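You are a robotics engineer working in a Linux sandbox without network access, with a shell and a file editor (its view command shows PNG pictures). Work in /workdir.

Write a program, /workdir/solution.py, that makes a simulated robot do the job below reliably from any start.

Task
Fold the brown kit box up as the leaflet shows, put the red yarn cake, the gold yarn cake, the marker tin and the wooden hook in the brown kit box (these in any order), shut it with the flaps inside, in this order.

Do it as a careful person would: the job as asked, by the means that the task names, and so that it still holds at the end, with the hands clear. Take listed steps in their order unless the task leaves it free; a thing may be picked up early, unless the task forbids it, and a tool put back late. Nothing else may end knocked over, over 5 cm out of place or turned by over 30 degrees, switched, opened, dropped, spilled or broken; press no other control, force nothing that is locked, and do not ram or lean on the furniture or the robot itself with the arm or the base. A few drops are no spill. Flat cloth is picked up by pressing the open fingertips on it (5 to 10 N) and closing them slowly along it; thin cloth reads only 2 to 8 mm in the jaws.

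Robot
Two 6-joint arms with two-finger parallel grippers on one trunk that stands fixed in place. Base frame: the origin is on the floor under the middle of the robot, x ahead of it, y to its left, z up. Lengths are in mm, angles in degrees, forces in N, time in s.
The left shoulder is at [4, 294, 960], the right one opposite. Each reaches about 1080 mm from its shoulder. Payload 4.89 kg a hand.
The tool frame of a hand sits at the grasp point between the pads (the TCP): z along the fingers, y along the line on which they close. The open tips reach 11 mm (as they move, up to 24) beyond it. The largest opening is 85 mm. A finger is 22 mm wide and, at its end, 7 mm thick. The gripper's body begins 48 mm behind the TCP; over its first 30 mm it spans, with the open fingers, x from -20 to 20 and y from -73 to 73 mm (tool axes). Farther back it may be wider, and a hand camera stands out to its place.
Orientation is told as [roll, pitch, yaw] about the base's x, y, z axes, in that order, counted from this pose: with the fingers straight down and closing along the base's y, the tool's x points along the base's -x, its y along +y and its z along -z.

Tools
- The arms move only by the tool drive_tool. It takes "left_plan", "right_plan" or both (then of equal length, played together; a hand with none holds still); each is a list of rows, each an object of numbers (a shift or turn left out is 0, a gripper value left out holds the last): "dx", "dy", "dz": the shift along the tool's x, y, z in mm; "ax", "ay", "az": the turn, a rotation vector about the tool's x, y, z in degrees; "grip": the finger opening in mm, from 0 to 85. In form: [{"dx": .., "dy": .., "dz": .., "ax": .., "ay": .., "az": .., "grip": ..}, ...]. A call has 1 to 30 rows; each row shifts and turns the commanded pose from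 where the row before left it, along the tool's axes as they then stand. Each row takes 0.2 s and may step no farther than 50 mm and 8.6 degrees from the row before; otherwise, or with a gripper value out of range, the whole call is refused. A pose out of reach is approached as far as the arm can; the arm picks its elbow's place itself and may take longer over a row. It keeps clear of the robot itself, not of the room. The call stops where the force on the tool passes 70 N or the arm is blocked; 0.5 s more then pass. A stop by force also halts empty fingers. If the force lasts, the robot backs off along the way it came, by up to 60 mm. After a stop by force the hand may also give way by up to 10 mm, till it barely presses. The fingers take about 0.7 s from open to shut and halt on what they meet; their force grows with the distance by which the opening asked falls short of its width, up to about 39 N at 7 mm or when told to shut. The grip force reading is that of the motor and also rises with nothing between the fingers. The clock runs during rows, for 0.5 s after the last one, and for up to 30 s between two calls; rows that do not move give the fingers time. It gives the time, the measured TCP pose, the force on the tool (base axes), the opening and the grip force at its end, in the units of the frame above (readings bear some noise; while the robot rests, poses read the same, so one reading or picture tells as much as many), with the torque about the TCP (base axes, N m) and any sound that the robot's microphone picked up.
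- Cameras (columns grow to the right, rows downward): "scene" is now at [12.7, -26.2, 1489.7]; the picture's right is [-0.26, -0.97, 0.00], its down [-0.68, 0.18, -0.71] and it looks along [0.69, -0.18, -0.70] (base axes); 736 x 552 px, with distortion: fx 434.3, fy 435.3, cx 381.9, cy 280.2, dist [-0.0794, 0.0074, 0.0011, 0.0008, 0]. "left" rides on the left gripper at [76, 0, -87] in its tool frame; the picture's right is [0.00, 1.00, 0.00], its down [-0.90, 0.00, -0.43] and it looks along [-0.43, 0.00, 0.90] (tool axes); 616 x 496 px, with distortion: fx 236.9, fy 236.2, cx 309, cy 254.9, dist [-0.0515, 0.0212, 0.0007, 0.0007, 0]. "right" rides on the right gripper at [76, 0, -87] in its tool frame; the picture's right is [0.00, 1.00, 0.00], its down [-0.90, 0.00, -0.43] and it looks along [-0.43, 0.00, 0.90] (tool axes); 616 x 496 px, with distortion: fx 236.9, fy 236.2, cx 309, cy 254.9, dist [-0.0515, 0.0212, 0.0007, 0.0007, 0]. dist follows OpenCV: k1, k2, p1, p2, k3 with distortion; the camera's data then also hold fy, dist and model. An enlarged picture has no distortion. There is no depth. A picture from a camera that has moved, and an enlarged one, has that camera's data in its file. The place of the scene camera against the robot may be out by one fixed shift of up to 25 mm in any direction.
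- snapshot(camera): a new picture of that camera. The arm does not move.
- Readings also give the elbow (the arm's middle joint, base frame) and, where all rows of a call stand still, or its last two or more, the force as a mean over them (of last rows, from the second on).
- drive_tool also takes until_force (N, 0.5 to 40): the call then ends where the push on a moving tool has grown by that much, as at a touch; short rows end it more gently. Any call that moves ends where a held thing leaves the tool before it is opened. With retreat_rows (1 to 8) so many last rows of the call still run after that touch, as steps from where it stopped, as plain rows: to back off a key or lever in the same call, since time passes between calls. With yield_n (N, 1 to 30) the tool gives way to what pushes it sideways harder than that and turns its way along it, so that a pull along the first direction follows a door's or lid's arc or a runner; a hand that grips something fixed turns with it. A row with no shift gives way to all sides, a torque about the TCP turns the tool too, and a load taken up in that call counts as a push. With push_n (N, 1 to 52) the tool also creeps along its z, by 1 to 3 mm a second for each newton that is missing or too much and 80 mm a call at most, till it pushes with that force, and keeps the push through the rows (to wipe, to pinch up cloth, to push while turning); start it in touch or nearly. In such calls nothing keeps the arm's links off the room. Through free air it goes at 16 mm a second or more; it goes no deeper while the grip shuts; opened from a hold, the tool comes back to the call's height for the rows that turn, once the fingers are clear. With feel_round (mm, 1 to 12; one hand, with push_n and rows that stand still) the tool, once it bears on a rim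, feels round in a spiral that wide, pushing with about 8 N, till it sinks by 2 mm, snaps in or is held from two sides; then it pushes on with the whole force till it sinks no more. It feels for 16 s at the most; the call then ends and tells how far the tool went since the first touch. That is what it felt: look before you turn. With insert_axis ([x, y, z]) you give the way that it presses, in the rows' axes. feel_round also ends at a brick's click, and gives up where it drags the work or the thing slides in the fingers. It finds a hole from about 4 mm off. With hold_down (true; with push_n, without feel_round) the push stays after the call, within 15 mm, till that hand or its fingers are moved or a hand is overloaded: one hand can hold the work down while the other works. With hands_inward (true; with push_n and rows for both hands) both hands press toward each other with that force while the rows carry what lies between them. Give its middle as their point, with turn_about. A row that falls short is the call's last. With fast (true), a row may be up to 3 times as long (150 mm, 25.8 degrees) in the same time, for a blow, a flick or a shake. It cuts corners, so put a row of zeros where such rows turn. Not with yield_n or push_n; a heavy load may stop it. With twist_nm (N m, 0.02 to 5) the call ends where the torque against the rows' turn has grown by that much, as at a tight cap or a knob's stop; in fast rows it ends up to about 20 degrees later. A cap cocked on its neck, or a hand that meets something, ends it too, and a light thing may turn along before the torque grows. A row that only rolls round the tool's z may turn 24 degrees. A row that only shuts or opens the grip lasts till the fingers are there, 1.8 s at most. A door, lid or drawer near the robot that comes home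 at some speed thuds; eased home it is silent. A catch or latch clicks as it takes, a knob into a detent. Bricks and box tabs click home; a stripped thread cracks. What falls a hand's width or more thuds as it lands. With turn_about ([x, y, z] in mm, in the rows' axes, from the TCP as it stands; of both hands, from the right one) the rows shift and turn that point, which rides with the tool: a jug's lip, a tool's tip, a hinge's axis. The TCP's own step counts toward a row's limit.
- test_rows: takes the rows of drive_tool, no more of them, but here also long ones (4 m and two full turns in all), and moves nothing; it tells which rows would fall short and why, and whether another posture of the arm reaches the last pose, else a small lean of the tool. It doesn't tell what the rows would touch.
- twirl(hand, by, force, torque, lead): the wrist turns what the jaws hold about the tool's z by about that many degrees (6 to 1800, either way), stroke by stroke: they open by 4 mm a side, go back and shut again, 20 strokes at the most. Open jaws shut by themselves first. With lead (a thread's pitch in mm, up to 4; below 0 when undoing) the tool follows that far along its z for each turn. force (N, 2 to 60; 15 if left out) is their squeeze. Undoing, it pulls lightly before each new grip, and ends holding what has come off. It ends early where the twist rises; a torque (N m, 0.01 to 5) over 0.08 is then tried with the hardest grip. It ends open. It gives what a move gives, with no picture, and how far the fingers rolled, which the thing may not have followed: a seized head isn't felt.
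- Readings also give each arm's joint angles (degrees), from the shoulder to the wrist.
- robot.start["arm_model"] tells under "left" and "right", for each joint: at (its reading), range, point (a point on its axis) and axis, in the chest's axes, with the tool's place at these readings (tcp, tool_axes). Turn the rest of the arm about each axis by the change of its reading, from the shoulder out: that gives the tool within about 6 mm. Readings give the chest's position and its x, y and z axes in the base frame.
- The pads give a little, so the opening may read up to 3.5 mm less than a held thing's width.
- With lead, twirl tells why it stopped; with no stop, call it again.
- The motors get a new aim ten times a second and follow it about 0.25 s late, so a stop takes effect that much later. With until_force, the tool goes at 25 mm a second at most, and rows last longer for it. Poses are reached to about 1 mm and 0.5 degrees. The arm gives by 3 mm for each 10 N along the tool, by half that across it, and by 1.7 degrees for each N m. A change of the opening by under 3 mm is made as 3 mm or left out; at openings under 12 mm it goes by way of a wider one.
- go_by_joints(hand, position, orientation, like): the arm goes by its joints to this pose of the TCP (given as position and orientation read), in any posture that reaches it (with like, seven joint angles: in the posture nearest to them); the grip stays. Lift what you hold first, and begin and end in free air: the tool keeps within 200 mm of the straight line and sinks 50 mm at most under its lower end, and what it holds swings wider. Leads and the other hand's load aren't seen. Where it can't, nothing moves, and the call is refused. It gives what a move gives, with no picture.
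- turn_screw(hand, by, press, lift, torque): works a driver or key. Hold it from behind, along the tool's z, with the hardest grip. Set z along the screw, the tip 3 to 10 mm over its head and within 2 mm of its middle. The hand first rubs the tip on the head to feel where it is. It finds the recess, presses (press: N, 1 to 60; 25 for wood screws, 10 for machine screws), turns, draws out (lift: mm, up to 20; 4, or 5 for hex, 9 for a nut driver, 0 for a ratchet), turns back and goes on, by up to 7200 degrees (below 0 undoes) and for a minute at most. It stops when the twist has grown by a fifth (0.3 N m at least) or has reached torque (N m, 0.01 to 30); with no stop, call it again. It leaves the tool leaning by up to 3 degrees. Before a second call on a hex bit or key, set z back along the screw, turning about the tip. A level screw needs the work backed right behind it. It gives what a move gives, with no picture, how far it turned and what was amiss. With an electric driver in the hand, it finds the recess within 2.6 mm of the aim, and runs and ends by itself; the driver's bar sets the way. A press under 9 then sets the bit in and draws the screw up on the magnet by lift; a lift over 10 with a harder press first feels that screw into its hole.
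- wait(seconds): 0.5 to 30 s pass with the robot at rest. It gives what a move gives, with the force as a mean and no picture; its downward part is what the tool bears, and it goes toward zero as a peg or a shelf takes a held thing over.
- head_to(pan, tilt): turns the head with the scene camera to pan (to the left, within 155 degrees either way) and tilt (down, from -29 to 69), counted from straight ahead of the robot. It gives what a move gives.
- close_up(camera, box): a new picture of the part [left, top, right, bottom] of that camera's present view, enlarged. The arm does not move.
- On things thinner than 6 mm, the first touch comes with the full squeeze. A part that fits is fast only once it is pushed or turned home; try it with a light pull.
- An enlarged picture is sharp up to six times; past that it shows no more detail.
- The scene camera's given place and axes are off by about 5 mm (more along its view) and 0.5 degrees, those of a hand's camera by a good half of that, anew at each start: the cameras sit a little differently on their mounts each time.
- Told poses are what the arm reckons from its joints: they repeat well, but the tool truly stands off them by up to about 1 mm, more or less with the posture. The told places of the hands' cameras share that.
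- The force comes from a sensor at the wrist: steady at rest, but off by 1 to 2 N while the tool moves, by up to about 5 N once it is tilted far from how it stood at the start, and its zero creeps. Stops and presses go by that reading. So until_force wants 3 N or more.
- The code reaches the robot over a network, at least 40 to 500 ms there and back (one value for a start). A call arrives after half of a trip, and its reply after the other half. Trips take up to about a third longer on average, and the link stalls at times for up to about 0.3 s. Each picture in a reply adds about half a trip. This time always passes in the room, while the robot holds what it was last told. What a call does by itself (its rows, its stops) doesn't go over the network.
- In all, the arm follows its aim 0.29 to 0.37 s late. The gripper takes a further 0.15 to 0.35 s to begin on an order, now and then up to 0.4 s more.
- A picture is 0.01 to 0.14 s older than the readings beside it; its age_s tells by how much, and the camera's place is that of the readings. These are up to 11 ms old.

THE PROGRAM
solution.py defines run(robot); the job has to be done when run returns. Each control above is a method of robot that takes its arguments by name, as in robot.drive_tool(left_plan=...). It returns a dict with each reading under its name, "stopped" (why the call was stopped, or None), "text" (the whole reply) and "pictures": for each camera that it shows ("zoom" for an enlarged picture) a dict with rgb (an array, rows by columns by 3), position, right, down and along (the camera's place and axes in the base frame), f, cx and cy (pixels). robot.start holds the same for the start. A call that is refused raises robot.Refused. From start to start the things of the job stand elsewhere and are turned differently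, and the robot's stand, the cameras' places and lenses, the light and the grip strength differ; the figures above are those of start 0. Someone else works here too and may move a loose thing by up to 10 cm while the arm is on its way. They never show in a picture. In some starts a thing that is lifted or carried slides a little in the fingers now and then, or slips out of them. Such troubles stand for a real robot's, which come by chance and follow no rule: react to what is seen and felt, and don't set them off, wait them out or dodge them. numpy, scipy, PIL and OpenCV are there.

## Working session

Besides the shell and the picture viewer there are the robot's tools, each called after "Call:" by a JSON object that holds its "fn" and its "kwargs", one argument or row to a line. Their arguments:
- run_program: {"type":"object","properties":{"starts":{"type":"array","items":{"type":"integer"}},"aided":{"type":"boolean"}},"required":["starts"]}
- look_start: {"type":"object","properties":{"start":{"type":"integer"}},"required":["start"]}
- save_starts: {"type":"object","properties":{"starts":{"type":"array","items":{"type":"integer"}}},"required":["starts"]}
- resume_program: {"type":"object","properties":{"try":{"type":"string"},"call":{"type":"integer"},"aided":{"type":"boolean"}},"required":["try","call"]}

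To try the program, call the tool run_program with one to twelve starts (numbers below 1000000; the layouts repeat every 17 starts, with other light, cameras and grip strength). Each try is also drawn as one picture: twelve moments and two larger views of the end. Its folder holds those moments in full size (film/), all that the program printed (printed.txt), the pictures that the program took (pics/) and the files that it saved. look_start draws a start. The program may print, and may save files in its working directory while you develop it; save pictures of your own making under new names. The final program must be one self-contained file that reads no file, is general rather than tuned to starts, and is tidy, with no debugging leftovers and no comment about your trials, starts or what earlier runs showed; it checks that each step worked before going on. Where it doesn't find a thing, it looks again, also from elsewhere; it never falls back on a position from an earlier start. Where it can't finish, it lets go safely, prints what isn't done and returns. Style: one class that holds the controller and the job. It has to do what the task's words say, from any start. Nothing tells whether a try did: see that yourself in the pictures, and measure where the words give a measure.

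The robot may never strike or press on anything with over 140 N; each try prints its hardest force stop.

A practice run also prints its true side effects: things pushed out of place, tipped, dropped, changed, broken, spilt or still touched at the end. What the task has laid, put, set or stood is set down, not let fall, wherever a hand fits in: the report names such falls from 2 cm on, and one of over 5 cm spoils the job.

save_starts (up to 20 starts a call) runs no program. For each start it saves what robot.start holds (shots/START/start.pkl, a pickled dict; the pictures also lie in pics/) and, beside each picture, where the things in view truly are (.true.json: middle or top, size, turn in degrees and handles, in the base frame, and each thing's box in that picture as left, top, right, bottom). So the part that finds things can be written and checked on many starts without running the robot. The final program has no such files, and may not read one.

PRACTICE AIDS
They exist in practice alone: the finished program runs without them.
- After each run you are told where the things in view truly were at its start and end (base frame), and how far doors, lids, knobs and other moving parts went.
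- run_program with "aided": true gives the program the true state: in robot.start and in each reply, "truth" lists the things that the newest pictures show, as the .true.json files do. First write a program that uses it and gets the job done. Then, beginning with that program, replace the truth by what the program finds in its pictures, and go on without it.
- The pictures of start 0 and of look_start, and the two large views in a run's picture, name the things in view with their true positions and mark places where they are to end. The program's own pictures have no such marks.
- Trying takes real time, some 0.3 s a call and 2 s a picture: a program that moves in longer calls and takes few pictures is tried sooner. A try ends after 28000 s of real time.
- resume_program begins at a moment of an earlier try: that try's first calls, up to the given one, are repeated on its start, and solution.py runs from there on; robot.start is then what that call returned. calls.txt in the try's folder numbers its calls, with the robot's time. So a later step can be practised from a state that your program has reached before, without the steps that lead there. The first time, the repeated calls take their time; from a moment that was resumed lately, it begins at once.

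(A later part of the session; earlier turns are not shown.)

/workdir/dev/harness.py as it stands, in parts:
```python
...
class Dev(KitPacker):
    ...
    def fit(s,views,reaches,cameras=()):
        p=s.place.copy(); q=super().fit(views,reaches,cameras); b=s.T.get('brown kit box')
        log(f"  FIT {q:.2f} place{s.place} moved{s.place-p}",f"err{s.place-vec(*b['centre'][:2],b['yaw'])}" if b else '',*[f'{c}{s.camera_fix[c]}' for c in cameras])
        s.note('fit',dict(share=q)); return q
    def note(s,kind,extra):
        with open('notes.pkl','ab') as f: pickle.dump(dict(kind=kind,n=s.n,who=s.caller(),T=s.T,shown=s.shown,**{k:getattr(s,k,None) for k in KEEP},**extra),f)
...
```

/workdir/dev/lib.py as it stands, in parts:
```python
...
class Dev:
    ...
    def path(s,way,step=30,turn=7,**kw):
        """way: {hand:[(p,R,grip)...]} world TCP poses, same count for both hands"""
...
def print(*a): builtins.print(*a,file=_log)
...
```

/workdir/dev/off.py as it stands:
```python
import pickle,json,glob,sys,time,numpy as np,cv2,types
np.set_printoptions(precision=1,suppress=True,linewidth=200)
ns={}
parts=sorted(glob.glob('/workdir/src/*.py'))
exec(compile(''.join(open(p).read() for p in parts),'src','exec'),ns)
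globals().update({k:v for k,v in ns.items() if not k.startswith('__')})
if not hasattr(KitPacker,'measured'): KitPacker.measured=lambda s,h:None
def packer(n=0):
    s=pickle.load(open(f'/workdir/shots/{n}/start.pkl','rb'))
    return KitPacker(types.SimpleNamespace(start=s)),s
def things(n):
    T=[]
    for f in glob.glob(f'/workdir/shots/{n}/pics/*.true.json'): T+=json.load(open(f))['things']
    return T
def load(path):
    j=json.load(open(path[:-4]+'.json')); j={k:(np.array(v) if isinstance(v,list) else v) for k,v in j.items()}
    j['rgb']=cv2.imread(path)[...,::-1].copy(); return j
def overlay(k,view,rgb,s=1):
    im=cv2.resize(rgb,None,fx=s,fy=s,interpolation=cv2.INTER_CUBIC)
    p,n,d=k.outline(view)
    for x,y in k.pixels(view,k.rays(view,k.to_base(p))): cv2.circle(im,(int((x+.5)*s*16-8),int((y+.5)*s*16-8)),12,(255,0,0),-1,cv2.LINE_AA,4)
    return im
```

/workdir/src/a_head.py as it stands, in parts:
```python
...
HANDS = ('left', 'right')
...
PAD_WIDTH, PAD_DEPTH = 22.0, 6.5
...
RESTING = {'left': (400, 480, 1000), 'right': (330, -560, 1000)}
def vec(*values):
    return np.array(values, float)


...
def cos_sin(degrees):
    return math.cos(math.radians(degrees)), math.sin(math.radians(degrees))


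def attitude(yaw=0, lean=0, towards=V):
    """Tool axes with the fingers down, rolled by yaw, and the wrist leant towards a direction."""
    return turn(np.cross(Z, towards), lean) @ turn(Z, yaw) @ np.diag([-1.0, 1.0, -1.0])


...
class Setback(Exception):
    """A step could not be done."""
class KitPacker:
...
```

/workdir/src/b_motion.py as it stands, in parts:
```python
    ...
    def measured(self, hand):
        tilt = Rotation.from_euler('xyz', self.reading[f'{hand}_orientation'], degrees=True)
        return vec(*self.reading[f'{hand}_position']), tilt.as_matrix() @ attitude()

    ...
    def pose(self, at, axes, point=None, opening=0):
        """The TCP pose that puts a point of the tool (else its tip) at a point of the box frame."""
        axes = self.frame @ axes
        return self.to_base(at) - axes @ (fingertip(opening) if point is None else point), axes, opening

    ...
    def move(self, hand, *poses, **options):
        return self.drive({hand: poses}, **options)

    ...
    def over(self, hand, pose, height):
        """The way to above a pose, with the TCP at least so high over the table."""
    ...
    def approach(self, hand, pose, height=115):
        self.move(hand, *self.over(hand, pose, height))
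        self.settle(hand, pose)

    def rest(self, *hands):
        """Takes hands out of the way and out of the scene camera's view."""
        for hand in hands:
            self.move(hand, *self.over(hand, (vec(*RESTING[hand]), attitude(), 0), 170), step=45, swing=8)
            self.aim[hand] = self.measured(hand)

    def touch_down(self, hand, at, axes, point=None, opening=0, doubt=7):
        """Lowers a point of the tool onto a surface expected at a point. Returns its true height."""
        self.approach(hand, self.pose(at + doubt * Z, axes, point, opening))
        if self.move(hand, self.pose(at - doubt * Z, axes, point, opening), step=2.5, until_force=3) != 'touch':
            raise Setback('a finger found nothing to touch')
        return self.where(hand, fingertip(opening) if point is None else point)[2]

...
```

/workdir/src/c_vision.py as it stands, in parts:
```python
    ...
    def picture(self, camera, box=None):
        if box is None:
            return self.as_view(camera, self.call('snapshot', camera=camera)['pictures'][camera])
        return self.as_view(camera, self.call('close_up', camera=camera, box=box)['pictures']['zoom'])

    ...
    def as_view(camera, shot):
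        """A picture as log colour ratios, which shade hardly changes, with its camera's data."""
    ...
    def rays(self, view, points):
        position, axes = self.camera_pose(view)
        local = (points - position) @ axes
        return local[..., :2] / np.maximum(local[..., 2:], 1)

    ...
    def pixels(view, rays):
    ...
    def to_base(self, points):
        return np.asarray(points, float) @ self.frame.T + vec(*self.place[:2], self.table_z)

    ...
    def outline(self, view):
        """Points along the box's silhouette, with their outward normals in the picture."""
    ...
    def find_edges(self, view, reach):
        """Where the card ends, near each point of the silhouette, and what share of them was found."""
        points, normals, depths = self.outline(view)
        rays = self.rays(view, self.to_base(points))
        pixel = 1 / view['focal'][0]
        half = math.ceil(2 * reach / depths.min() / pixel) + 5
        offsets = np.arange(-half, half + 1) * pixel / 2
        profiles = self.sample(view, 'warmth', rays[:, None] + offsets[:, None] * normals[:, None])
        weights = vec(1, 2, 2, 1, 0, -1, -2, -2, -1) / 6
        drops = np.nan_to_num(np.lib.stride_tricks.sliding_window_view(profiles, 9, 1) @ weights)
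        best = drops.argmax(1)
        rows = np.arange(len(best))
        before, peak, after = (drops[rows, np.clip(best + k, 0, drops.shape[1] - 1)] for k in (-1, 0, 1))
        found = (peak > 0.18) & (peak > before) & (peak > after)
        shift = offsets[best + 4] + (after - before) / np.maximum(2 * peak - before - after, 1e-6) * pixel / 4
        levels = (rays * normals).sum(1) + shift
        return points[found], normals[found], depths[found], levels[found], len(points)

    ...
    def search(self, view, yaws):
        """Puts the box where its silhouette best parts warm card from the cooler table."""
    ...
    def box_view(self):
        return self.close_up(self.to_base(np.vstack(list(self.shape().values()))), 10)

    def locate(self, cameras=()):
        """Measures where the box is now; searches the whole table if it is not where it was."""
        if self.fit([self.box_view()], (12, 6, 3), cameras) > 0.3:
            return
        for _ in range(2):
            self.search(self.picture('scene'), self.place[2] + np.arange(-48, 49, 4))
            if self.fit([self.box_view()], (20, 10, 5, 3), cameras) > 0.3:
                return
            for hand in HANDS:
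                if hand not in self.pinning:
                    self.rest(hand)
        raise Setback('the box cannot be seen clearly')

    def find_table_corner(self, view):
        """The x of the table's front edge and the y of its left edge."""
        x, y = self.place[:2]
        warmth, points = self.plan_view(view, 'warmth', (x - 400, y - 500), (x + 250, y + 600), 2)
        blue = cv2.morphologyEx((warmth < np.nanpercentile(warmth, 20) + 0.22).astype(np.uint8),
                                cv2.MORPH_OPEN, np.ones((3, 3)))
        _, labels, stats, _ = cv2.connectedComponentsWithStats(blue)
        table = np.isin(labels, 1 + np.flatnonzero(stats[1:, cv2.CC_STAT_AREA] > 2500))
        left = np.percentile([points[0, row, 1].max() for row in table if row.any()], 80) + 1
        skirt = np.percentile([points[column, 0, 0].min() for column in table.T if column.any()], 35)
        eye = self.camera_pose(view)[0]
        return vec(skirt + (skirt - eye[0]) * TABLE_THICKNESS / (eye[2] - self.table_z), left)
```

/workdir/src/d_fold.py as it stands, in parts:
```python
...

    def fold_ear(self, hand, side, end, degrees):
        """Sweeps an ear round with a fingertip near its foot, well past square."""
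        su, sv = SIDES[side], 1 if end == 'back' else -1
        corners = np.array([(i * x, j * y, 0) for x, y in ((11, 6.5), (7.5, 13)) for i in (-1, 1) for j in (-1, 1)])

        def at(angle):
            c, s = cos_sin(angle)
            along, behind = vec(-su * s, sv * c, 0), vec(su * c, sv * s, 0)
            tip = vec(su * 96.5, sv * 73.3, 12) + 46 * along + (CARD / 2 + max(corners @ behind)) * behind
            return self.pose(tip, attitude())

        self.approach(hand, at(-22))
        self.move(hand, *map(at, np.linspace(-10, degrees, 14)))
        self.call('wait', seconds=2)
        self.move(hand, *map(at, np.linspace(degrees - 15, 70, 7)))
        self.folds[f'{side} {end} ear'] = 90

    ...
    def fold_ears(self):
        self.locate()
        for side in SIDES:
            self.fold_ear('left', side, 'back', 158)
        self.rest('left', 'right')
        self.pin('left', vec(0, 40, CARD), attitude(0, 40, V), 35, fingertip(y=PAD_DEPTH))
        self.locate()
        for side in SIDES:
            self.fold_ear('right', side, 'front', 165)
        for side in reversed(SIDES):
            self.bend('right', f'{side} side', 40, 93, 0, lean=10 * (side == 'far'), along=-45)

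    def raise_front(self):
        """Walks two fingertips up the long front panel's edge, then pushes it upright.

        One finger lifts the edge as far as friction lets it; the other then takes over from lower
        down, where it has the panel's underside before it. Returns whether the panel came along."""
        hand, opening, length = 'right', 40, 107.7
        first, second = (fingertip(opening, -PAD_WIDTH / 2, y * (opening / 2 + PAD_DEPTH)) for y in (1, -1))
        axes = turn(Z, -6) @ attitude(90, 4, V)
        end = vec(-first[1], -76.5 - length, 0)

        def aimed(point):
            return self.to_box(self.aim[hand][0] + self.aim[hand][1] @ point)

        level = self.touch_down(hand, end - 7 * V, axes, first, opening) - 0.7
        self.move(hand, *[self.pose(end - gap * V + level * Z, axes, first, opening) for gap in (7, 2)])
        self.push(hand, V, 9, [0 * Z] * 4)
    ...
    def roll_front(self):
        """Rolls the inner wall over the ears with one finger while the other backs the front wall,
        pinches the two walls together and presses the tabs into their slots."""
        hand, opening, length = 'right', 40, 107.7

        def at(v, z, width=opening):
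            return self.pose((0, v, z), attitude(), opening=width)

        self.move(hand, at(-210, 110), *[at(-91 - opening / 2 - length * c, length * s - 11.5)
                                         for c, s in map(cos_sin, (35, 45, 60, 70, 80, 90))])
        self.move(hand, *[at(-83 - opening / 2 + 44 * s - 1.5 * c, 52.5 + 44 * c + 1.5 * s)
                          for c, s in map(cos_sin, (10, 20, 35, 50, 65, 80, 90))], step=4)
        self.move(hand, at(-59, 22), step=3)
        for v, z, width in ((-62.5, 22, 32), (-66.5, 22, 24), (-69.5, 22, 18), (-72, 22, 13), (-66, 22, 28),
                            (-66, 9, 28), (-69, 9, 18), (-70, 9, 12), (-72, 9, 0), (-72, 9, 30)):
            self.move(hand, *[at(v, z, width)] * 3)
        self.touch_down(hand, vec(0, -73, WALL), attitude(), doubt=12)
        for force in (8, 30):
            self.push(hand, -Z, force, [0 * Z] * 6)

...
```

Call:
{"fn": "resume_program", "kwargs": {
  "try": "041_start1",
  "call": 124,
  "aided": true
}}

```text
start 1: the program ran to its end; ended at 308 s after 23 calls; force stops 0; side effects: kit box is still touched; kit box inner is still touched; picture: runs/042_start1/film.png
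truly, at the start (base frame, mm): brown kit box middle [781.0, -4.0, 741.0], turned 28.0 degrees; yarn cake middle [667.0, -223.0, 756.0], turned -73.0 degrees; brown kit box inside top [780.0, -2.0, 743.0], turned 28.0 degrees; yarn cake middle [881.0, -308.0, 756.0], turned 94.0 degrees; marker tin middle [761.0, -300.0, 749.0], turned -92.0 degrees; wooden hook middle [714.0, -360.0, 748.0], turned 170.0 degrees; brown kit box lid middle [688.0, 172.0, 741.0], turned to 0.0 degrees (shut 90.0, open 0.0); brown kit box lid flap middle [645.0, 254.0, 741.0], turned to 0.0 degrees (shut 90.0, open 0.0); brown kit box right lid wing middle [785.0, 227.0, 741.0], turned to 0.0 degrees (shut 90.0, open 0.0); brown kit box back wall middle [733.0, 87.0, 741.0], turned to -0.0 degrees (shut 90.0, open 0.0); brown kit box left lid wing middle [588.0, 123.0, 741.0], turned to 0.0 degrees (shut 90.0, open 0.0); brown kit box right back ear middle [841.0, 143.0, 741.0], turned to 0.0 degrees (shut 90.0, open 0.0); brown kit box left back ear middle [626.0, 29.0, 741.0], turned to 0.0 degrees (shut 90.0, open 0.0); brown kit box right side middle [889.0, 53.0, 741.0], turned to 0.0 degrees (shut 90.0, open 0.0); brown kit box left side middle [673.0, -61.0, 741.0], turned to 0.0 degrees (shut 90.0, open 0.0); crown band middle [686.0, -695.0, 774.0], turned -90.0 degrees
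truly, at the end (base frame, mm): brown kit box middle [666.0, 109.0, 741.0], turned 1.0 degrees; yarn cake middle [667.0, -223.0, 756.0], turned -73.0 degrees; brown kit box inside top [666.0, 111.0, 743.0], turned 1.0 degrees; yarn cake middle [881.0, -308.0, 756.0], turned 94.0 degrees; marker tin middle [761.0, -300.0, 749.0], turned -92.0 degrees; brown kit box inner wall middle [668.0, 10.0, 821.0], turned to 4.1 degrees (shut 90.0, open 0.0); brown kit box back wall middle [664.0, 211.0, 741.0], turned to 0.2 degrees (shut 90.0, open 0.0); brown kit box wall top middle [668.0, 15.0, 793.0], turned to 4.8 degrees (shut 90.0, open 0.0); brown kit box left back ear middle [592.0, 184.0, 771.0], turned to 83.4 degrees (shut 90.0, open 0.0); brown kit box right back ear middle [738.0, 187.0, 772.0], turned to 84.5 degrees (shut 90.0, open 0.0); brown kit box front wall middle [668.0, 24.0, 766.0], turned to 70.9 degrees (shut 90.0, open 0.0); brown kit box left side middle [566.0, 107.0, 767.0], turned to 82.1 degrees (shut 90.0, open 0.0); brown kit box right side middle [768.0, 111.0, 767.0], turned to 78.6 degrees (shut 90.0, open 0.0); brown kit box right front ear middle [741.0, 36.0, 772.0], turned to 86.8 degrees (shut 90.0, open 0.0); brown kit box left front ear middle [597.0, 35.0, 771.0], turned to 90.7 degrees (shut 90.0, open 0.0); brown kit box lid middle [662.0, 308.0, 742.0], turned to -0.2 degrees (shut 90.0, open 0.0)
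truly, parts that move: brown kit box lid turns from 90 (shut) to 0 (open) degrees: 0 at the start, -0.2 to 0.1 on the way, -0.2 at the end; brown kit box lid flap turns from 90 (shut) to 0 (open) degrees: 0 at the start, 0 to 0.1 on the way, 0.1 at the end; brown kit box right lid wing turns from 90 (shut) to 0 (open) degrees: 0 at the start, 0 to 0.4 on the way, 0.3 at the end; brown kit box back wall turns from 90 (shut) to 0 (open) degrees: -0 at the start, -0.1 to 0.2 on the way, 0.2 at the end; brown kit box left lid wing turns from 90 (shut) to 0 (open) degrees: 0 at the start, 0 to 0.3 on the way, 0.3 at the end; brown kit box right back ear turns from 90 (shut) to 0 (open) degrees: 0 at the start, -10.2 to 155.8 on the way, 84.5 at the end; brown kit box left back ear turns from 90 (shut) to 0 (open) degrees: 0 at the start, -14.9 to 157.3 on the way, 83.4 at the end; brown kit box right side turns from 90 (shut) to 0 (open) degrees: 0 at the start, 0 to 139.5 on the way, 78.6 at the end
```

```bash
cd /workdir; ./pr | tail -12 | cut -c1-170; d=$(ls -d runs/* | sort -V | tail -1); ls $d/pics/*.png | tail -4; ./sheet $(ls $d/pics/*.png | tail -3)
```

```text
138 push<raise_front R[0.3 -187.2 38.1] F[0.6 -2.3 -1.3] g40 IW=7 WT=8 FW=15
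139 push<raise_front R[0.4 -181.4 50.1] F[1. -2. -1.4] g40 FW=20
140 push<raise_front R[0.2 -174.6 62.5] F[0.9 -2. -1.3] g40 FW=27
141 push<raise_front R[0.5 -167.2 74.4] F[0.8 -1.8 -0.8] g40 FW=34
142 raise_front<_f R[0.6 -96.1 104.2] F[0.6 -2.1 1.1] g40 FW=79 RS=79 RF=87
143 raise_front<_f R[0.4 -150.8 109.5] F[0.6 0.6 0.1] g40 IW=1 WT=1 FW=36
144 _f R[0.7 -112. 97.8] F[0.6 -1.8 2.5] g42 IW=4 WT=5 FW=71
145 picture<close_up close_up
 SNAP 146
146 picture<_f snapshot
147 picture<_f snapshot
== <lambda> call 147 t=307 LS=82 LF=91 LB=84 RS=79 RF=87 RB=85 IW=4 WT=5 FW=71
runs/042_start1/pics/157_zoom.png
runs/042_start1/pics/177_zoom.png
runs/042_start1/pics/178_right.png
runs/042_start1/pics/179_left.png
```

View /workdir/pics/sheet.png

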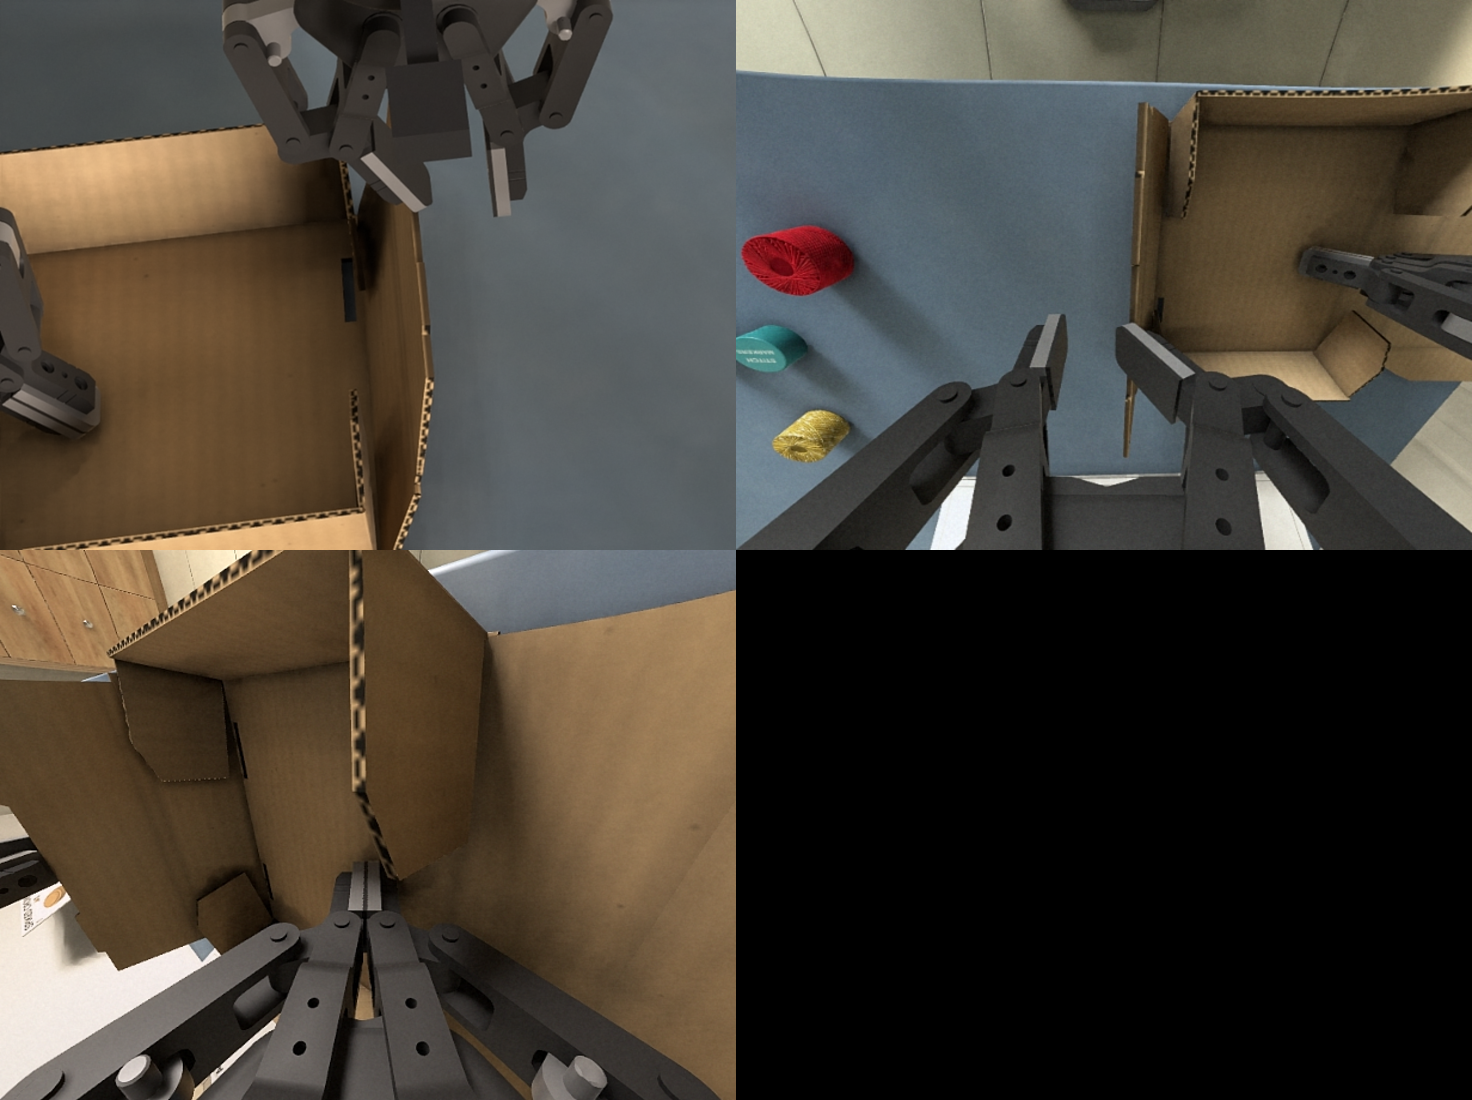

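```bash
cd /workdir; cat > dev/fitdbg.py <<'E'
"""fitdbg run idx... : draws the edges found for the idx-th FIT notes"""
import sys; sys.path.insert(0,'/workdir/dev')
from off import *
def notes(run):
    d=glob.glob(f'/workdir/runs/{int(run):03d}_*')[0]; out=[]
    with open(d+'/notes.pkl','rb') as f:
        while True:
            try: out.append(pickle.load(f))
            except EOFError: break
    return d,out
def restore(n):
    k,_=packer(0)
    for a in ('place','folds','table_z','camera_fix'): setattr(k,a,n[a].copy() if hasattr(n[a],'copy') else n[a])
    return k
def picof(d,n):
    fs=sorted(glob.glob(d+'/pics/*_zoom.png')+glob.glob(d+'/pics/*_scene.png'))
    return fs
if __name__=='__main__':
    d,N=notes(sys.argv[1])
    for i,n in enumerate(N): print(i,n['n'],n['who'],round(n['share'],2))
    print([f.split('/')[-1] for f in picof(d,None)])
E
python3 dev/fitdbg.py 41; cat runs/041_start1/pics/007_zoom.json
```

```text
0 5 fit<find_blank 0.95
1 6 fit<locate 0.99
2 19 fit<locate 0.72
3 32 fit<locate 0.63
4 45 fit<calibrate 0.51
5 45 fit<calibrate 0.54
6 51 fit<locate 0.53
7 66 fit<locate 0.31
8 82 fit<locate 0.42
9 102 fit<locate 0.4
10 125 fit<locate 0.26
11 127 fit<locate 0.25
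12 130 fit<locate 0.56
13 167 fit<locate 0.25
14 169 fit<locate 0.32
15 176 fit<locate 0.23
16 178 fit<locate 0.29
17 181 fit<locate 0.29
['000_scene.png', '006_scene.png', '007_zoom.png', '024_zoom.png', '041_zoom.png', '042_zoom.png', '065_zoom.png', '084_zoom.png', '103_zoom.png', '128_zoom.png', '154_zoom.png', '155_scene.png', '156_zoom.png', '158_scene.png', '159_zoom.png', '200_zoom.png', '201_scene.png', '202_zoom.png', '210_zoom.png', '211_scene.png', '212_zoom.png', '214_scene.png', '215_zoom.png', '217_zoom.png']
{"position": [13.3, -14.0, 1487.0], "right": [-0.1403, -0.9901, 0.0], "down": [-0.7123, 0.101, -0.6945], "along": [0.6877, -0.0975, -0.7194], "f": 1299.1, "cx": 610.4, "cy": 248.5, "age_s": 0.027}
```

```bash
cd /workdir; cat > /tmp/d.py <<'E'
import sys; sys.path.insert(0,'/workdir/dev')
from fitdbg import *
d,N=notes(41); ims=[]
for i,name in ((6,'065'),(7,'084'),(9,'128'),(10,'154')):
    k=restore(N[i]); shot=load(f'{d}/pics/{name}_zoom.png'); v=k.as_view('scene',shot)
    im=shot['rgb'].copy()
    p,n,dd=k.outline(v)
    for x,y in k.pixels(v,k.rays(v,k.to_base(p))): cv2.circle(im,(round(x),round(y)),1,(255,0,0),-1)
    p,n,dd,lv,c=k.find_edges(v,3); r=k.rays(v,k.to_base(p)); e=lv-(r*n).sum(1)
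    for (x,y),ee in zip(k.pixels(v,r+n*e[:,None]),e*dd): cv2.circle(im,(round(x),round(y)),1,(0,255,0) if abs(ee)<1.5 else (255,255,0),-1)
    ims.append(im)
cv2.imwrite('pics/sheet.png',np.vstack([np.hstack(ims[:2]),np.hstack(ims[2:])])[...,::-1])
E
python3 /tmp/d.py
```

```text
(no output)
```

View /workdir/pics/sheet.png

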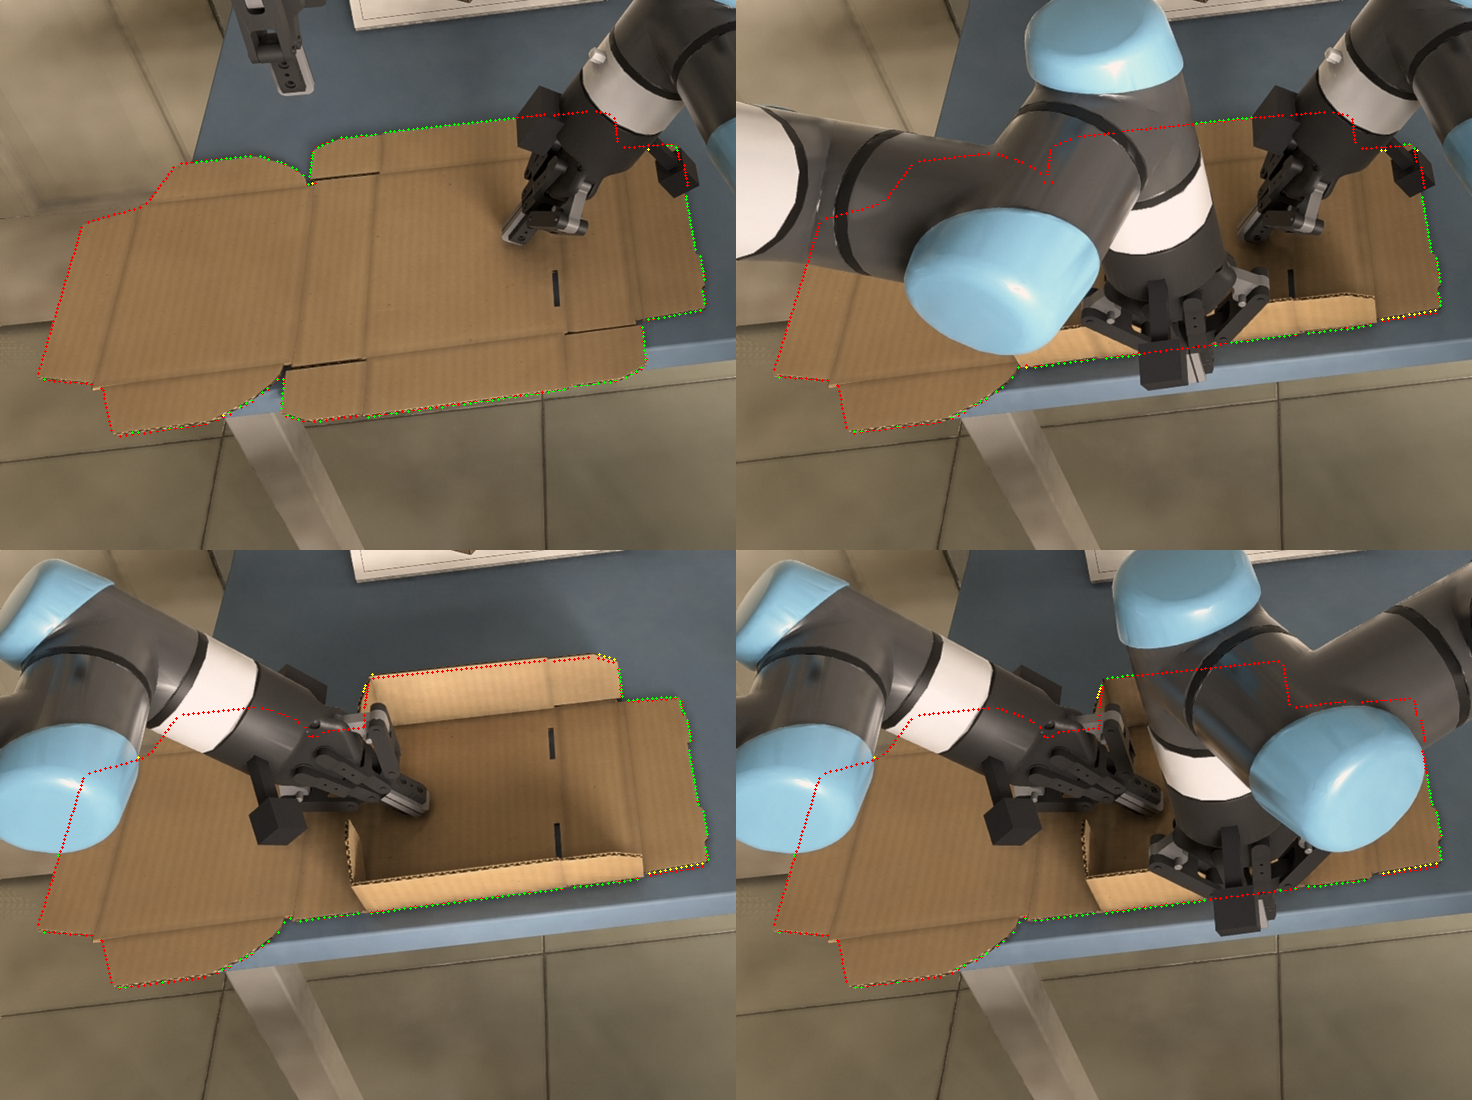

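```bash
cd /workdir; python3 - <<'E'
import cv2,numpy as np
ims=[cv2.resize(cv2.imread(f'shots/{n}/pics/000_scene.png'),None,fx=.42,fy=.42,interpolation=cv2.INTER_AREA) for n in range(17)]
ims+=[ims[0]*0]*3
cv2.imwrite('pics/sheet.png',np.vstack([np.hstack(ims[i:i+5]) for i in range(0,20,5)]))
E
```

```text
(no output)
```

View /workdir/pics/sheet.png

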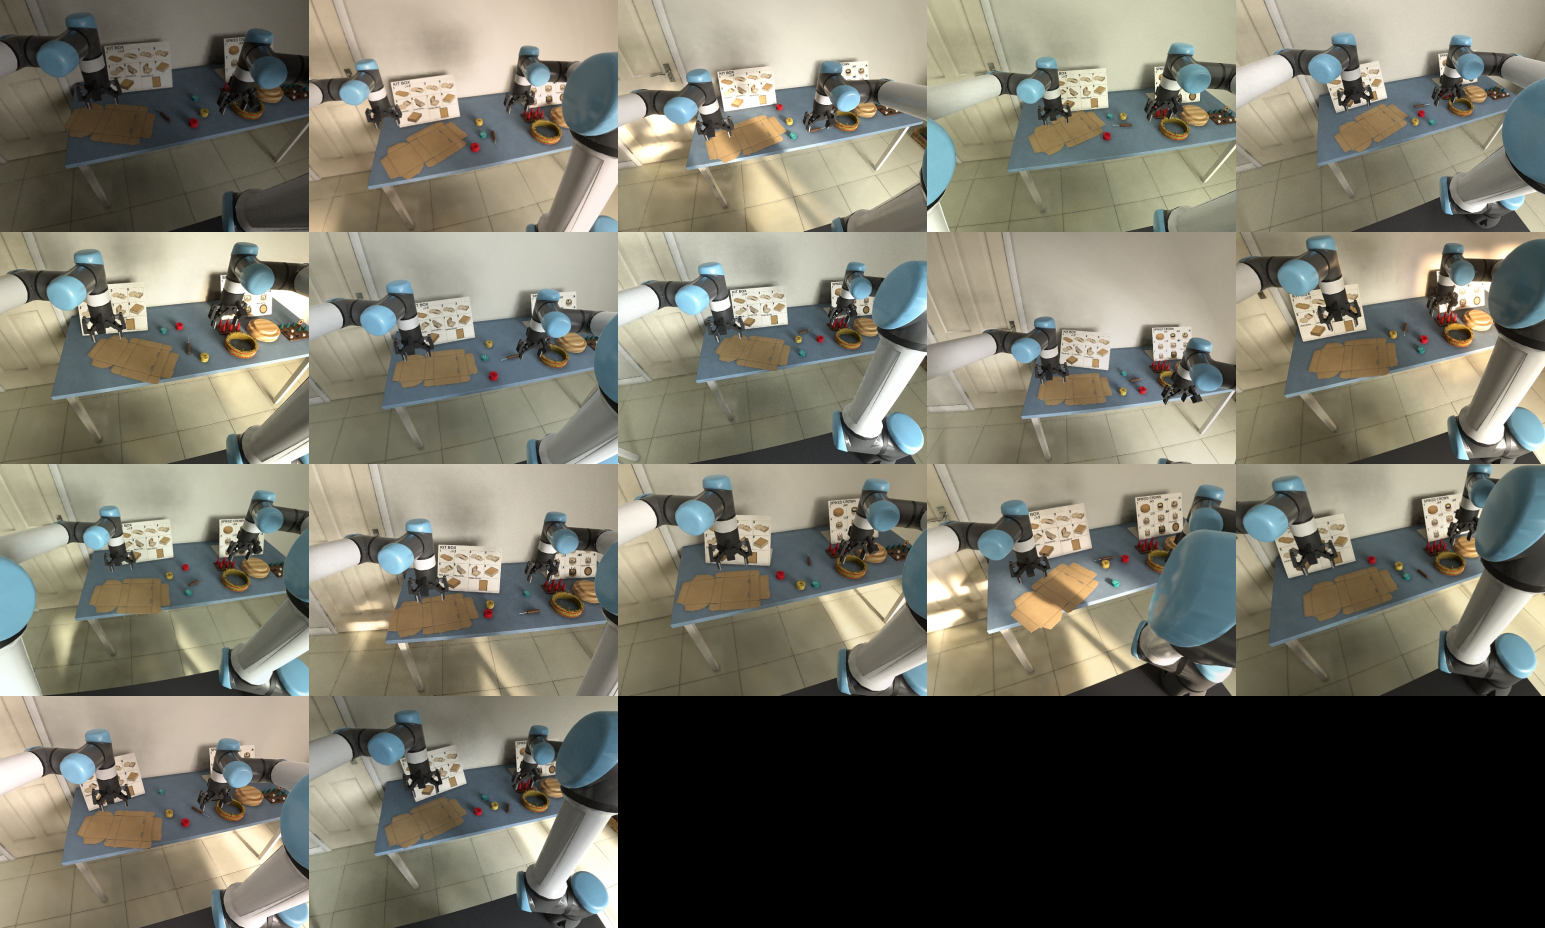

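```bash
cd /workdir; python3 - <<'E'
s=open('src/d_fold.py').read()
i=s.index("        hand, opening, length = 'right', 40, 107.7\n\n        def at(v, z, width=opening)"); j=s.index("        for v, z, width in ((-62.5")
s=s[:i]+'''        hand, length = 'right', 107.7

        def at(v, z, opening=0):
            return self.pose((0, v, z), attitude(), opening=opening)

        def rolled(degrees, opening=0):
            c, s = cos_sin(degrees)
            return at(-83 - opening / 2 + 44 * s - 1.5 * c, 52.5 + 44 * c + 1.5 * s, opening)

        arc = [at(-91 - length * c, length * s - 11.5) for c, s in map(cos_sin, (28, 36, 45, 60, 70, 80, 90))]
        self.approach(hand, arc[0])
        self.move(hand, *arc[1:], step=12)
        self.move(hand, *map(rolled, (10, 20, 35, 50, 65, 80)), step=4)
        for opening in (14, 27, 40):
            self.move(hand, *[rolled(80, opening)] * 3)
        self.move(hand, rolled(90, 40), at(-59, 22, 40), step=3)
'''+s[j:]
s=s.replace('''        def at(angle):
            c, s = cos_sin(angle)
            along, behind = vec(-su * s, sv * c, 0), vec(su * c, sv * s, 0)
            tip = vec(su * 96.5, sv * 73.3, 12)''','''        def at(angle, height=12):
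            c, s = cos_sin(angle)
            along, behind = vec(-su * s, sv * c, 0), vec(su * c, sv * s, 0)
            tip = vec(su * 96.5, sv * 73.3, height)''')
s=s.replace("self.move(hand, *map(at, np.linspace(degrees - 15, 70, 7)))","self.move(hand, *map(at, np.linspace(150, 70, 7), np.linspace(12, 36, 7)))")
s=s.replace("def fold_ear(self, hand, side, end, degrees):","def fold_ear(self, hand, side, end):").replace("np.linspace(-10, degrees, 14)","np.linspace(-10, 165, 14)").replace("'back', 158)","'back')").replace("'front', 165)","'front')")
open('src/d_fold.py','w').write(s)
s=open('src/c_vision.py').read()
s=s.replace("(peak > 0.18)","(peak > 0.09)")
i=s.index("    def locate"); j=s.index("    def find_table_corner")
s=s[:i]+'''    def locate(self, cameras=()):
        """Measures where the box is now; searches the whole table if it is not where it was."""
        self.rest(*(hand for hand in HANDS if hand not in self.pinning))
        if self.fit([self.box_view()], (12, 6, 3), cameras) > 0.4:
            return
        self.search(self.picture('scene'), self.place[2] + np.arange(-48, 49, 4))
        if self.fit([self.box_view()], (20, 10, 5, 3), cameras) < 0.4:
            raise Setback('the box cannot be seen clearly')

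'''+s[j:]
open('src/c_vision.py','w').write(s)
s=open('src/b_motion.py').read()
i=s.index("    def rest"); j=s.index("    def touch_down")
s=s[:i]+'''    def rest(self, *hands):
        """Takes hands out of the way and out of the scene camera's view."""
        for hand in hands:
            if np.linalg.norm(self.aim[hand][0] - RESTING[hand]) > 20:
                self.move(hand, *self.over(hand, (vec(*RESTING[hand]), attitude(), 0), 170), step=45, swing=8)
                self.aim[hand] = self.measured(hand)

'''+s[j:]
open('src/b_motion.py','w').write(s)
s=open('dev/harness.py').read()
s=s.replace("s.note('fit',dict(share=q)); return q","s.note('fit',dict(share=q,shots=[(v['camera'],v['shot']) for v in views[:1]],before=p)); return q\n    def as_view(s,camera,shot): return dict(KitPacker.as_view(camera,shot),shot=dict(shot))")
open('dev/harness.py','w').write(s)
E
./mk 41 fold_ears
```

```text
041_start1 call 81
```

Call:
{"fn": "resume_program", "kwargs": {
  "try": "041_start1",
  "call": 81,
  "aided": true
}}

```text
start 1: the program ran to its end; ended at 351 s after 87 calls; force stops 0; side effects: kit box is still touched; picture: runs/043_start1/film.png
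truly, at the start (base frame, mm): brown kit box middle [781.0, -4.0, 741.0], turned 28.0 degrees; yarn cake middle [667.0, -223.0, 756.0], turned -73.0 degrees; brown kit box inside top [780.0, -2.0, 743.0], turned 28.0 degrees; yarn cake middle [881.0, -308.0, 756.0], turned 94.0 degrees; marker tin middle [761.0, -300.0, 749.0], turned -92.0 degrees; wooden hook middle [714.0, -360.0, 748.0], turned 170.0 degrees; brown kit box lid middle [688.0, 172.0, 741.0], turned to 0.0 degrees (shut 90.0, open 0.0); brown kit box lid flap middle [645.0, 254.0, 741.0], turned to 0.0 degrees (shut 90.0, open 0.0); brown kit box right lid wing middle [785.0, 227.0, 741.0], turned to 0.0 degrees (shut 90.0, open 0.0); brown kit box back wall middle [733.0, 87.0, 741.0], turned to -0.0 degrees (shut 90.0, open 0.0); brown kit box left lid wing middle [588.0, 123.0, 741.0], turned to 0.0 degrees (shut 90.0, open 0.0); brown kit box right back ear middle [841.0, 143.0, 741.0], turned to 0.0 degrees (shut 90.0, open 0.0); brown kit box left back ear middle [626.0, 29.0, 741.0], turned to 0.0 degrees (shut 90.0, open 0.0); brown kit box right side middle [889.0, 53.0, 741.0], turned to 0.0 degrees (shut 90.0, open 0.0); brown kit box left side middle [673.0, -61.0, 741.0], turned to 0.0 degrees (shut 90.0, open 0.0); crown band middle [686.0, -695.0, 774.0], turned -90.0 degrees
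truly, at the end (base frame, mm): brown kit box middle [666.0, 109.0, 741.0], turned 1.0 degrees; yarn cake middle [667.0, -223.0, 756.0], turned -73.0 degrees; brown kit box inside top [666.0, 110.0, 743.0], turned 1.0 degrees; yarn cake middle [881.0, -308.0, 756.0], turned 94.0 degrees; marker tin middle [761.0, -300.0, 749.0], turned -92.0 degrees; brown kit box back wall middle [664.0, 211.0, 741.0], turned to 0.2 degrees (shut 90.0, open 0.0); brown kit box front wall middle [668.0, 9.0, 753.0], turned to 27.0 degrees (shut 90.0, open 0.0); brown kit box wall top middle [669.0, -16.0, 766.0], turned to 0.8 degrees (shut 90.0, open 0.0); brown kit box left back ear middle [593.0, 179.0, 771.0], turned to 92.5 degrees (shut 90.0, open 0.0); brown kit box right back ear middle [737.0, 183.0, 771.0], turned to 90.5 degrees (shut 90.0, open 0.0); brown kit box left front ear middle [597.0, 34.0, 771.0], turned to 90.3 degrees (shut 90.0, open 0.0); brown kit box right front ear middle [739.0, 38.0, 771.0], turned to 92.2 degrees (shut 90.0, open 0.0); brown kit box inner wall middle [669.0, -41.0, 780.0], turned to 0.9 degrees (shut 90.0, open 0.0); brown kit box left side middle [566.0, 107.0, 767.0], turned to 82.1 degrees (shut 90.0, open 0.0); brown kit box right side middle [767.0, 111.0, 767.0], turned to 80.6 degrees (shut 90.0, open 0.0); brown kit box lid middle [662.0, 308.0, 742.0], turned to -0.2 degrees (shut 90.0, open 0.0)
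truly, parts that move: brown kit box lid turns from 90 (shut) to 0 (open) degrees: 0 at the start, -0.2 to 0.1 on the way, -0.2 at the end; brown kit box lid flap turns from 90 (shut) to 0 (open) degrees: 0 at the start, 0 to 0.1 on the way, 0.1 at the end; brown kit box right lid wing turns from 90 (shut) to 0 (open) degrees: 0 at the start, 0 to 0.4 on the way, 0.3 at the end; brown kit box back wall turns from 90 (shut) to 0 (open) degrees: -0 at the start, -0.1 to 0.2 on the way, 0.2 at the end; brown kit box left lid wing turns from 90 (shut) to 0 (open) degrees: 0 at the start, 0 to 0.3 on the way, 0.3 at the end; brown kit box right back ear turns from 90 (shut) to 0 (open) degrees: 0 at the start, -10.2 to 161.1 on the way, 90.5 at the end; brown kit box left back ear turns from 90 (shut) to 0 (open) degrees: 0 at the start, -14.9 to 164.6 on the way, 92.5 at the end; brown kit box right side turns from 90 (shut) to 0 (open) degrees: 0 at the start, 0 to 139.5 on the way, 80.6 at the end
 in roll_front
    self.touch_down(hand, vec(0, -73, WALL), attitude(), doubt=12)
    ~~~~~~~~~~~~~~~^^^^^^^^^^^^^^^^^^^^^^^^^^^^^^^^^^^^^^^^^^^^^^^
  File "solution.py", line 226, in touch_down
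    raise Setback('a finger found nothing to touch')
<run_path>.Setback: a finger found nothing to touch
```

```bash
cd /workdir; ./pr | grep -vE "settle<|approach<|rest<|picture<|  *\^|~~|push<raise|wait$" | cut -c1-150 | head -170
```

```text
runs/043_start1
82 picture snapshot
== fold_ears call 82 t=168 LS=82 LF=-1 LB=-1 RS=80 RF=-1 RB=-1
 FIT 0.69 place[666.3 107.2 1.2] moved[-1.1 0.4 0.4] err[0.3 -1.8 0.2]
88 fold_ear<fold_ears L[-71.9 32.6 11.7] F[0.7 0.9 0.9] LB=165 LS=78
90 fold_ear<fold_ears L[-59.4 104.2 35.1] F[-0. -0.2 0.3] LB=93
94 fold_ear<fold_ears L[70.5 32.2 12.3] F[-0.5 0.6 0.2] RB=161 RS=78
96 fold_ear<fold_ears L[58.3 104.2 36.3] F[-0.2 0.2 0.3] RB=91
102 touch_down<pin L[0.7 35.1 6.2] F[-0.2 -0.5 2.9] STOP touch
103 push<pin L[0.4 35. 5.5] F[2.1 -1.1 33.3]
 FIT 0.59 place[667. 106.6 0.9] moved[0.7 -0.6 -0.3] err[-0. -1.4 -0.1]
108 fold_ear<fold_ears R[-70.4 -32.7 12.6] F[1. -0.4 0.1] LF=161
110 fold_ear<fold_ears R[-58. -104.6 36.4] F[0.6 0.9 0.3] LF=90
114 fold_ear<fold_ears R[71. -32.2 11.9] F[0.1 -0.4 0.6] RF=162
116 fold_ear<fold_ears R[59.3 -104.5 35.4] F[-0.1 0.2 0.4] RF=92
120 bend<fold_ears R[108.7 -44.5 42.7] F[1.9 0.4 0.4] RS=92
121 bend<fold_ears R[144.1 -45. 30.4] F[0.1 -0.1 0.6] RS=81
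125 bend<fold_ears R[-107.8 -44.6 40.5] F[-5. -0.2 0.2] LS=92
126 bend<fold_ears R[-140.9 -44.7 29.3] F[0.9 -0.2 0.8] LS=82
== lock_front call 126 t=271 LS=82 LF=90 LB=93 RS=81 RF=92 RB=91
 FIT 0.75 place[667.4 106.7 1.1] moved[0.4 0.1 0.2] err[1.4 -1.3 0.1]
132 touch_down<raise_front R[-1.6 -204.4 1.6] F[0.3 -0.2 0.7] g40 STOP touch
133 raise_front<lock_front R[-0.9 -200.7 1.6] F[0.2 -1.2 2.] g40
136 raise_front<lock_front R[-1.5 -192.8 14.] F[0.6 -7.7 1.5] g40
137 raise_front<lock_front R[1.1 -193.8 13.5] F[1.2 -10.4 1.3] g40
143 raise_front<lock_front R[1. -96.1 103.8] F[0.6 -1.9 0.9] g40 FW=79
144 raise_front<lock_front R[0.5 -150.5 108.8] F[0.8 0.4 0.2] g40 IW=1 WT=1 FW=36
148 roll_front<lock_front R[-0.8 -90.6 97.] F[-0.1 -0.7 0.]
149 roll_front<lock_front R[-0.5 -39.3 62.3] F[0.4 -0.1 0.7]
150 roll_front<lock_front R[-0.5 -46.2 62.1] F[0.4 0.1 0.7] g14
151 roll_front<lock_front R[-0.6 -53. 61.8] F[0.6 0.2 0.] g27
152 roll_front<lock_front R[-0.9 -59.1 62.3] F[0.6 0.7 0.2] g40
153 roll_front<lock_front R[-0.1 -58.8 22.2] F[0.3 -0.2 0.6] g40
154 roll_front<lock_front R[-0.4 -62.2 23.1] F[0.2 -0.1 0.1] g32
155 roll_front<lock_front R[-0.8 -66. 22.7] F[0.5 -0. 0.4] g24
156 roll_front<lock_front R[-0.3 -68.8 23.3] F[0.6 0.3 0.2] g18
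157 roll_front<lock_front R[-0.4 -71.6 23.1] F[0.2 0.5 -0.2] g13
158 roll_front<lock_front R[-1. -65.5 22.5] F[-0.1 -0.1 0.3] g28
159 roll_front<lock_front R[-0.6 -65.6 10.] F[0.4 0.4 2.2] g28 FW=30
160 roll_front<lock_front R[-0.4 -68.9 9.9] F[0. 0.2 0.2] g18
161 roll_front<lock_front R[-0.2 -69.3 9.9] F[0.2 0.3 -0.1] g12
162 roll_front<lock_front R[-0.8 -71.6 9.4] F[0. 0.1 0.2]
163 roll_front<lock_front R[-0.8 -71.7 10.6] F[-0.8 1.2 1.9] g30 FW=22
167 touch_down<roll_front R[-0.9 -72.7 41.9] F[0.7 0.2 0.]
FAILED Traceback (most recent call last):
 File "solution.py", line 818, in run
 for x in steps[names.index(FIRST) if FIRST else 0:names.index(LAST)+1 if LAST else None]: d.stage(x)
 File "solution.py", line 811, in stage
 step()
 File "solution.py", line 661, in lock_front
 self.roll_front()
 File "solution.py", line 648, in roll_front
 self.touch_down(hand, vec(0, -73, WALL), attitude(), doubt=12)
 File "solution.py", line 226, in touch_down
 raise Setback('a finger found nothing to touch')
<run_path>.Setback: a finger found nothing to touch
```

```bash
cd /workdir; python3 - <<'E'
s=open('src/d_fold.py').read()
s=s.replace('''        arc = [at(-91 - length * c, length * s - 11.5) for c, s in map(cos_sin, (28, 36, 45, 60, 70, 80, 90))]
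''','''        def under(degrees, lean):
            c, s = cos_sin(degrees)
            return self.pose((0, -78 - length * c, length * s), attitude(0, lean, -V), vec(0, 2 * PAD_DEPTH, 6))

        arc = [under(*stage) for stage in ((18, 30), (30, 30), (40, 30), (50, 28), (60, 22), (70, 15), (80, 7), (90, 0))]
''')
open('src/d_fold.py','w').write(s)
E
cat > lg <<'E'
#!/bin/bash
cd /workdir; ./pr $2 | grep -vE "settle<|approach<|rest<|picture<|  *\^|~~|push<raise|wait$|File \"|^ *$" | cut -c1-150 | sed -n "/== ${1:-}/,\$p"
E
chmod +x lg; ./mk 43 lock_front
```

```text
043_start1 call 126
```

Call:
{"fn": "resume_program", "kwargs": {
  "try": "043_start1",
  "call": 126,
  "aided": true
}}

```text
start 1: the program ran to its end; ended at 590 s after 153 calls; force stops 0; side effects: none; picture: runs/044_start1/film.png
truly, at the start (base frame, mm): brown kit box middle [781.0, -4.0, 741.0], turned 28.0 degrees; yarn cake middle [667.0, -223.0, 756.0], turned -73.0 degrees; brown kit box inside top [780.0, -2.0, 743.0], turned 28.0 degrees; yarn cake middle [881.0, -308.0, 756.0], turned 94.0 degrees; marker tin middle [761.0, -300.0, 749.0], turned -92.0 degrees; wooden hook middle [714.0, -360.0, 748.0], turned 170.0 degrees; brown kit box lid middle [688.0, 172.0, 741.0], turned to 0.0 degrees (shut 90.0, open 0.0); brown kit box lid flap middle [645.0, 254.0, 741.0], turned to 0.0 degrees (shut 90.0, open 0.0); brown kit box right lid wing middle [785.0, 227.0, 741.0], turned to 0.0 degrees (shut 90.0, open 0.0); brown kit box back wall middle [733.0, 87.0, 741.0], turned to -0.0 degrees (shut 90.0, open 0.0); brown kit box left lid wing middle [588.0, 123.0, 741.0], turned to 0.0 degrees (shut 90.0, open 0.0); brown kit box right back ear middle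 [841.0, 143.0, 741.0], turned to 0.0 degrees (shut 90.0, open 0.0); brown kit box left back ear middle [626.0, 29.0, 741.0], turned to 0.0 degrees (shut 90.0, open 0.0); brown kit box right side middle [889.0, 53.0, 741.0], turned to 0.0 degrees (shut 90.0, open 0.0); brown kit box left side middle [673.0, -61.0, 741.0], turned to 0.0 degrees (shut 90.0, open 0.0); crown band middle [686.0, -695.0, 774.0], turned -90.0 degrees
truly, at the end (base frame, mm): brown kit box middle [666.0, 102.0, 741.0], turned 1.0 degrees; yarn cake middle [667.0, -223.0, 756.0], turned -73.0 degrees; brown kit box inside top [666.0, 104.0, 743.0], turned 1.0 degrees; yarn cake middle [881.0, -308.0, 756.0], turned 94.0 degrees; marker tin middle [761.0, -300.0, 749.0], turned -92.0 degrees; wooden hook middle [714.0, -360.0, 748.0], turned 170.0 degrees; brown kit box left back ear middle [597.0, 174.0, 767.0], turned to 89.5 degrees (shut 90.0, open 0.0); crown band middle [686.0, -695.0, 774.0], turned -90.0 degrees
truly, parts that move: brown kit box lid turns from 90 (shut) to 0 (open) degrees: 0 at the start, -0.3 to 92.5 on the way, 92.5 at the end; brown kit box lid flap turns from 90 (shut) to 0 (open) degrees: 0 at the start, 0 to 113.6 on the way, 87.2 at the end; brown kit box right lid wing turns from 90 (shut) to 0 (open) degrees: 0 at the start, 0 to 172 on the way, 98.5 at the end; brown kit box back wall turns from 90 (shut) to 0 (open) degrees: -0 at the start, -0.1 to 90.6 on the way, 87.6 at the end; brown kit box left lid wing turns from 90 (shut) to 0 (open) degrees: 0 at the start, 0 to 172 on the way, 98.6 at the end; brown kit box right back ear turns from 90 (shut) to 0 (open) degrees: 0 at the start, -0.9 to 161.1 on the way, 89.5 at the end; brown kit box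 left back ear turns from 90 (shut) to 0 (open) degrees: 0 at the start, -0.7 to 164.6 on the way, 89.5 at the end; brown kit box right side turns from 90 (shut) to 0 (open) degrees: 0 at the start, 0 to 92 on the way, 89.3 at the end
```

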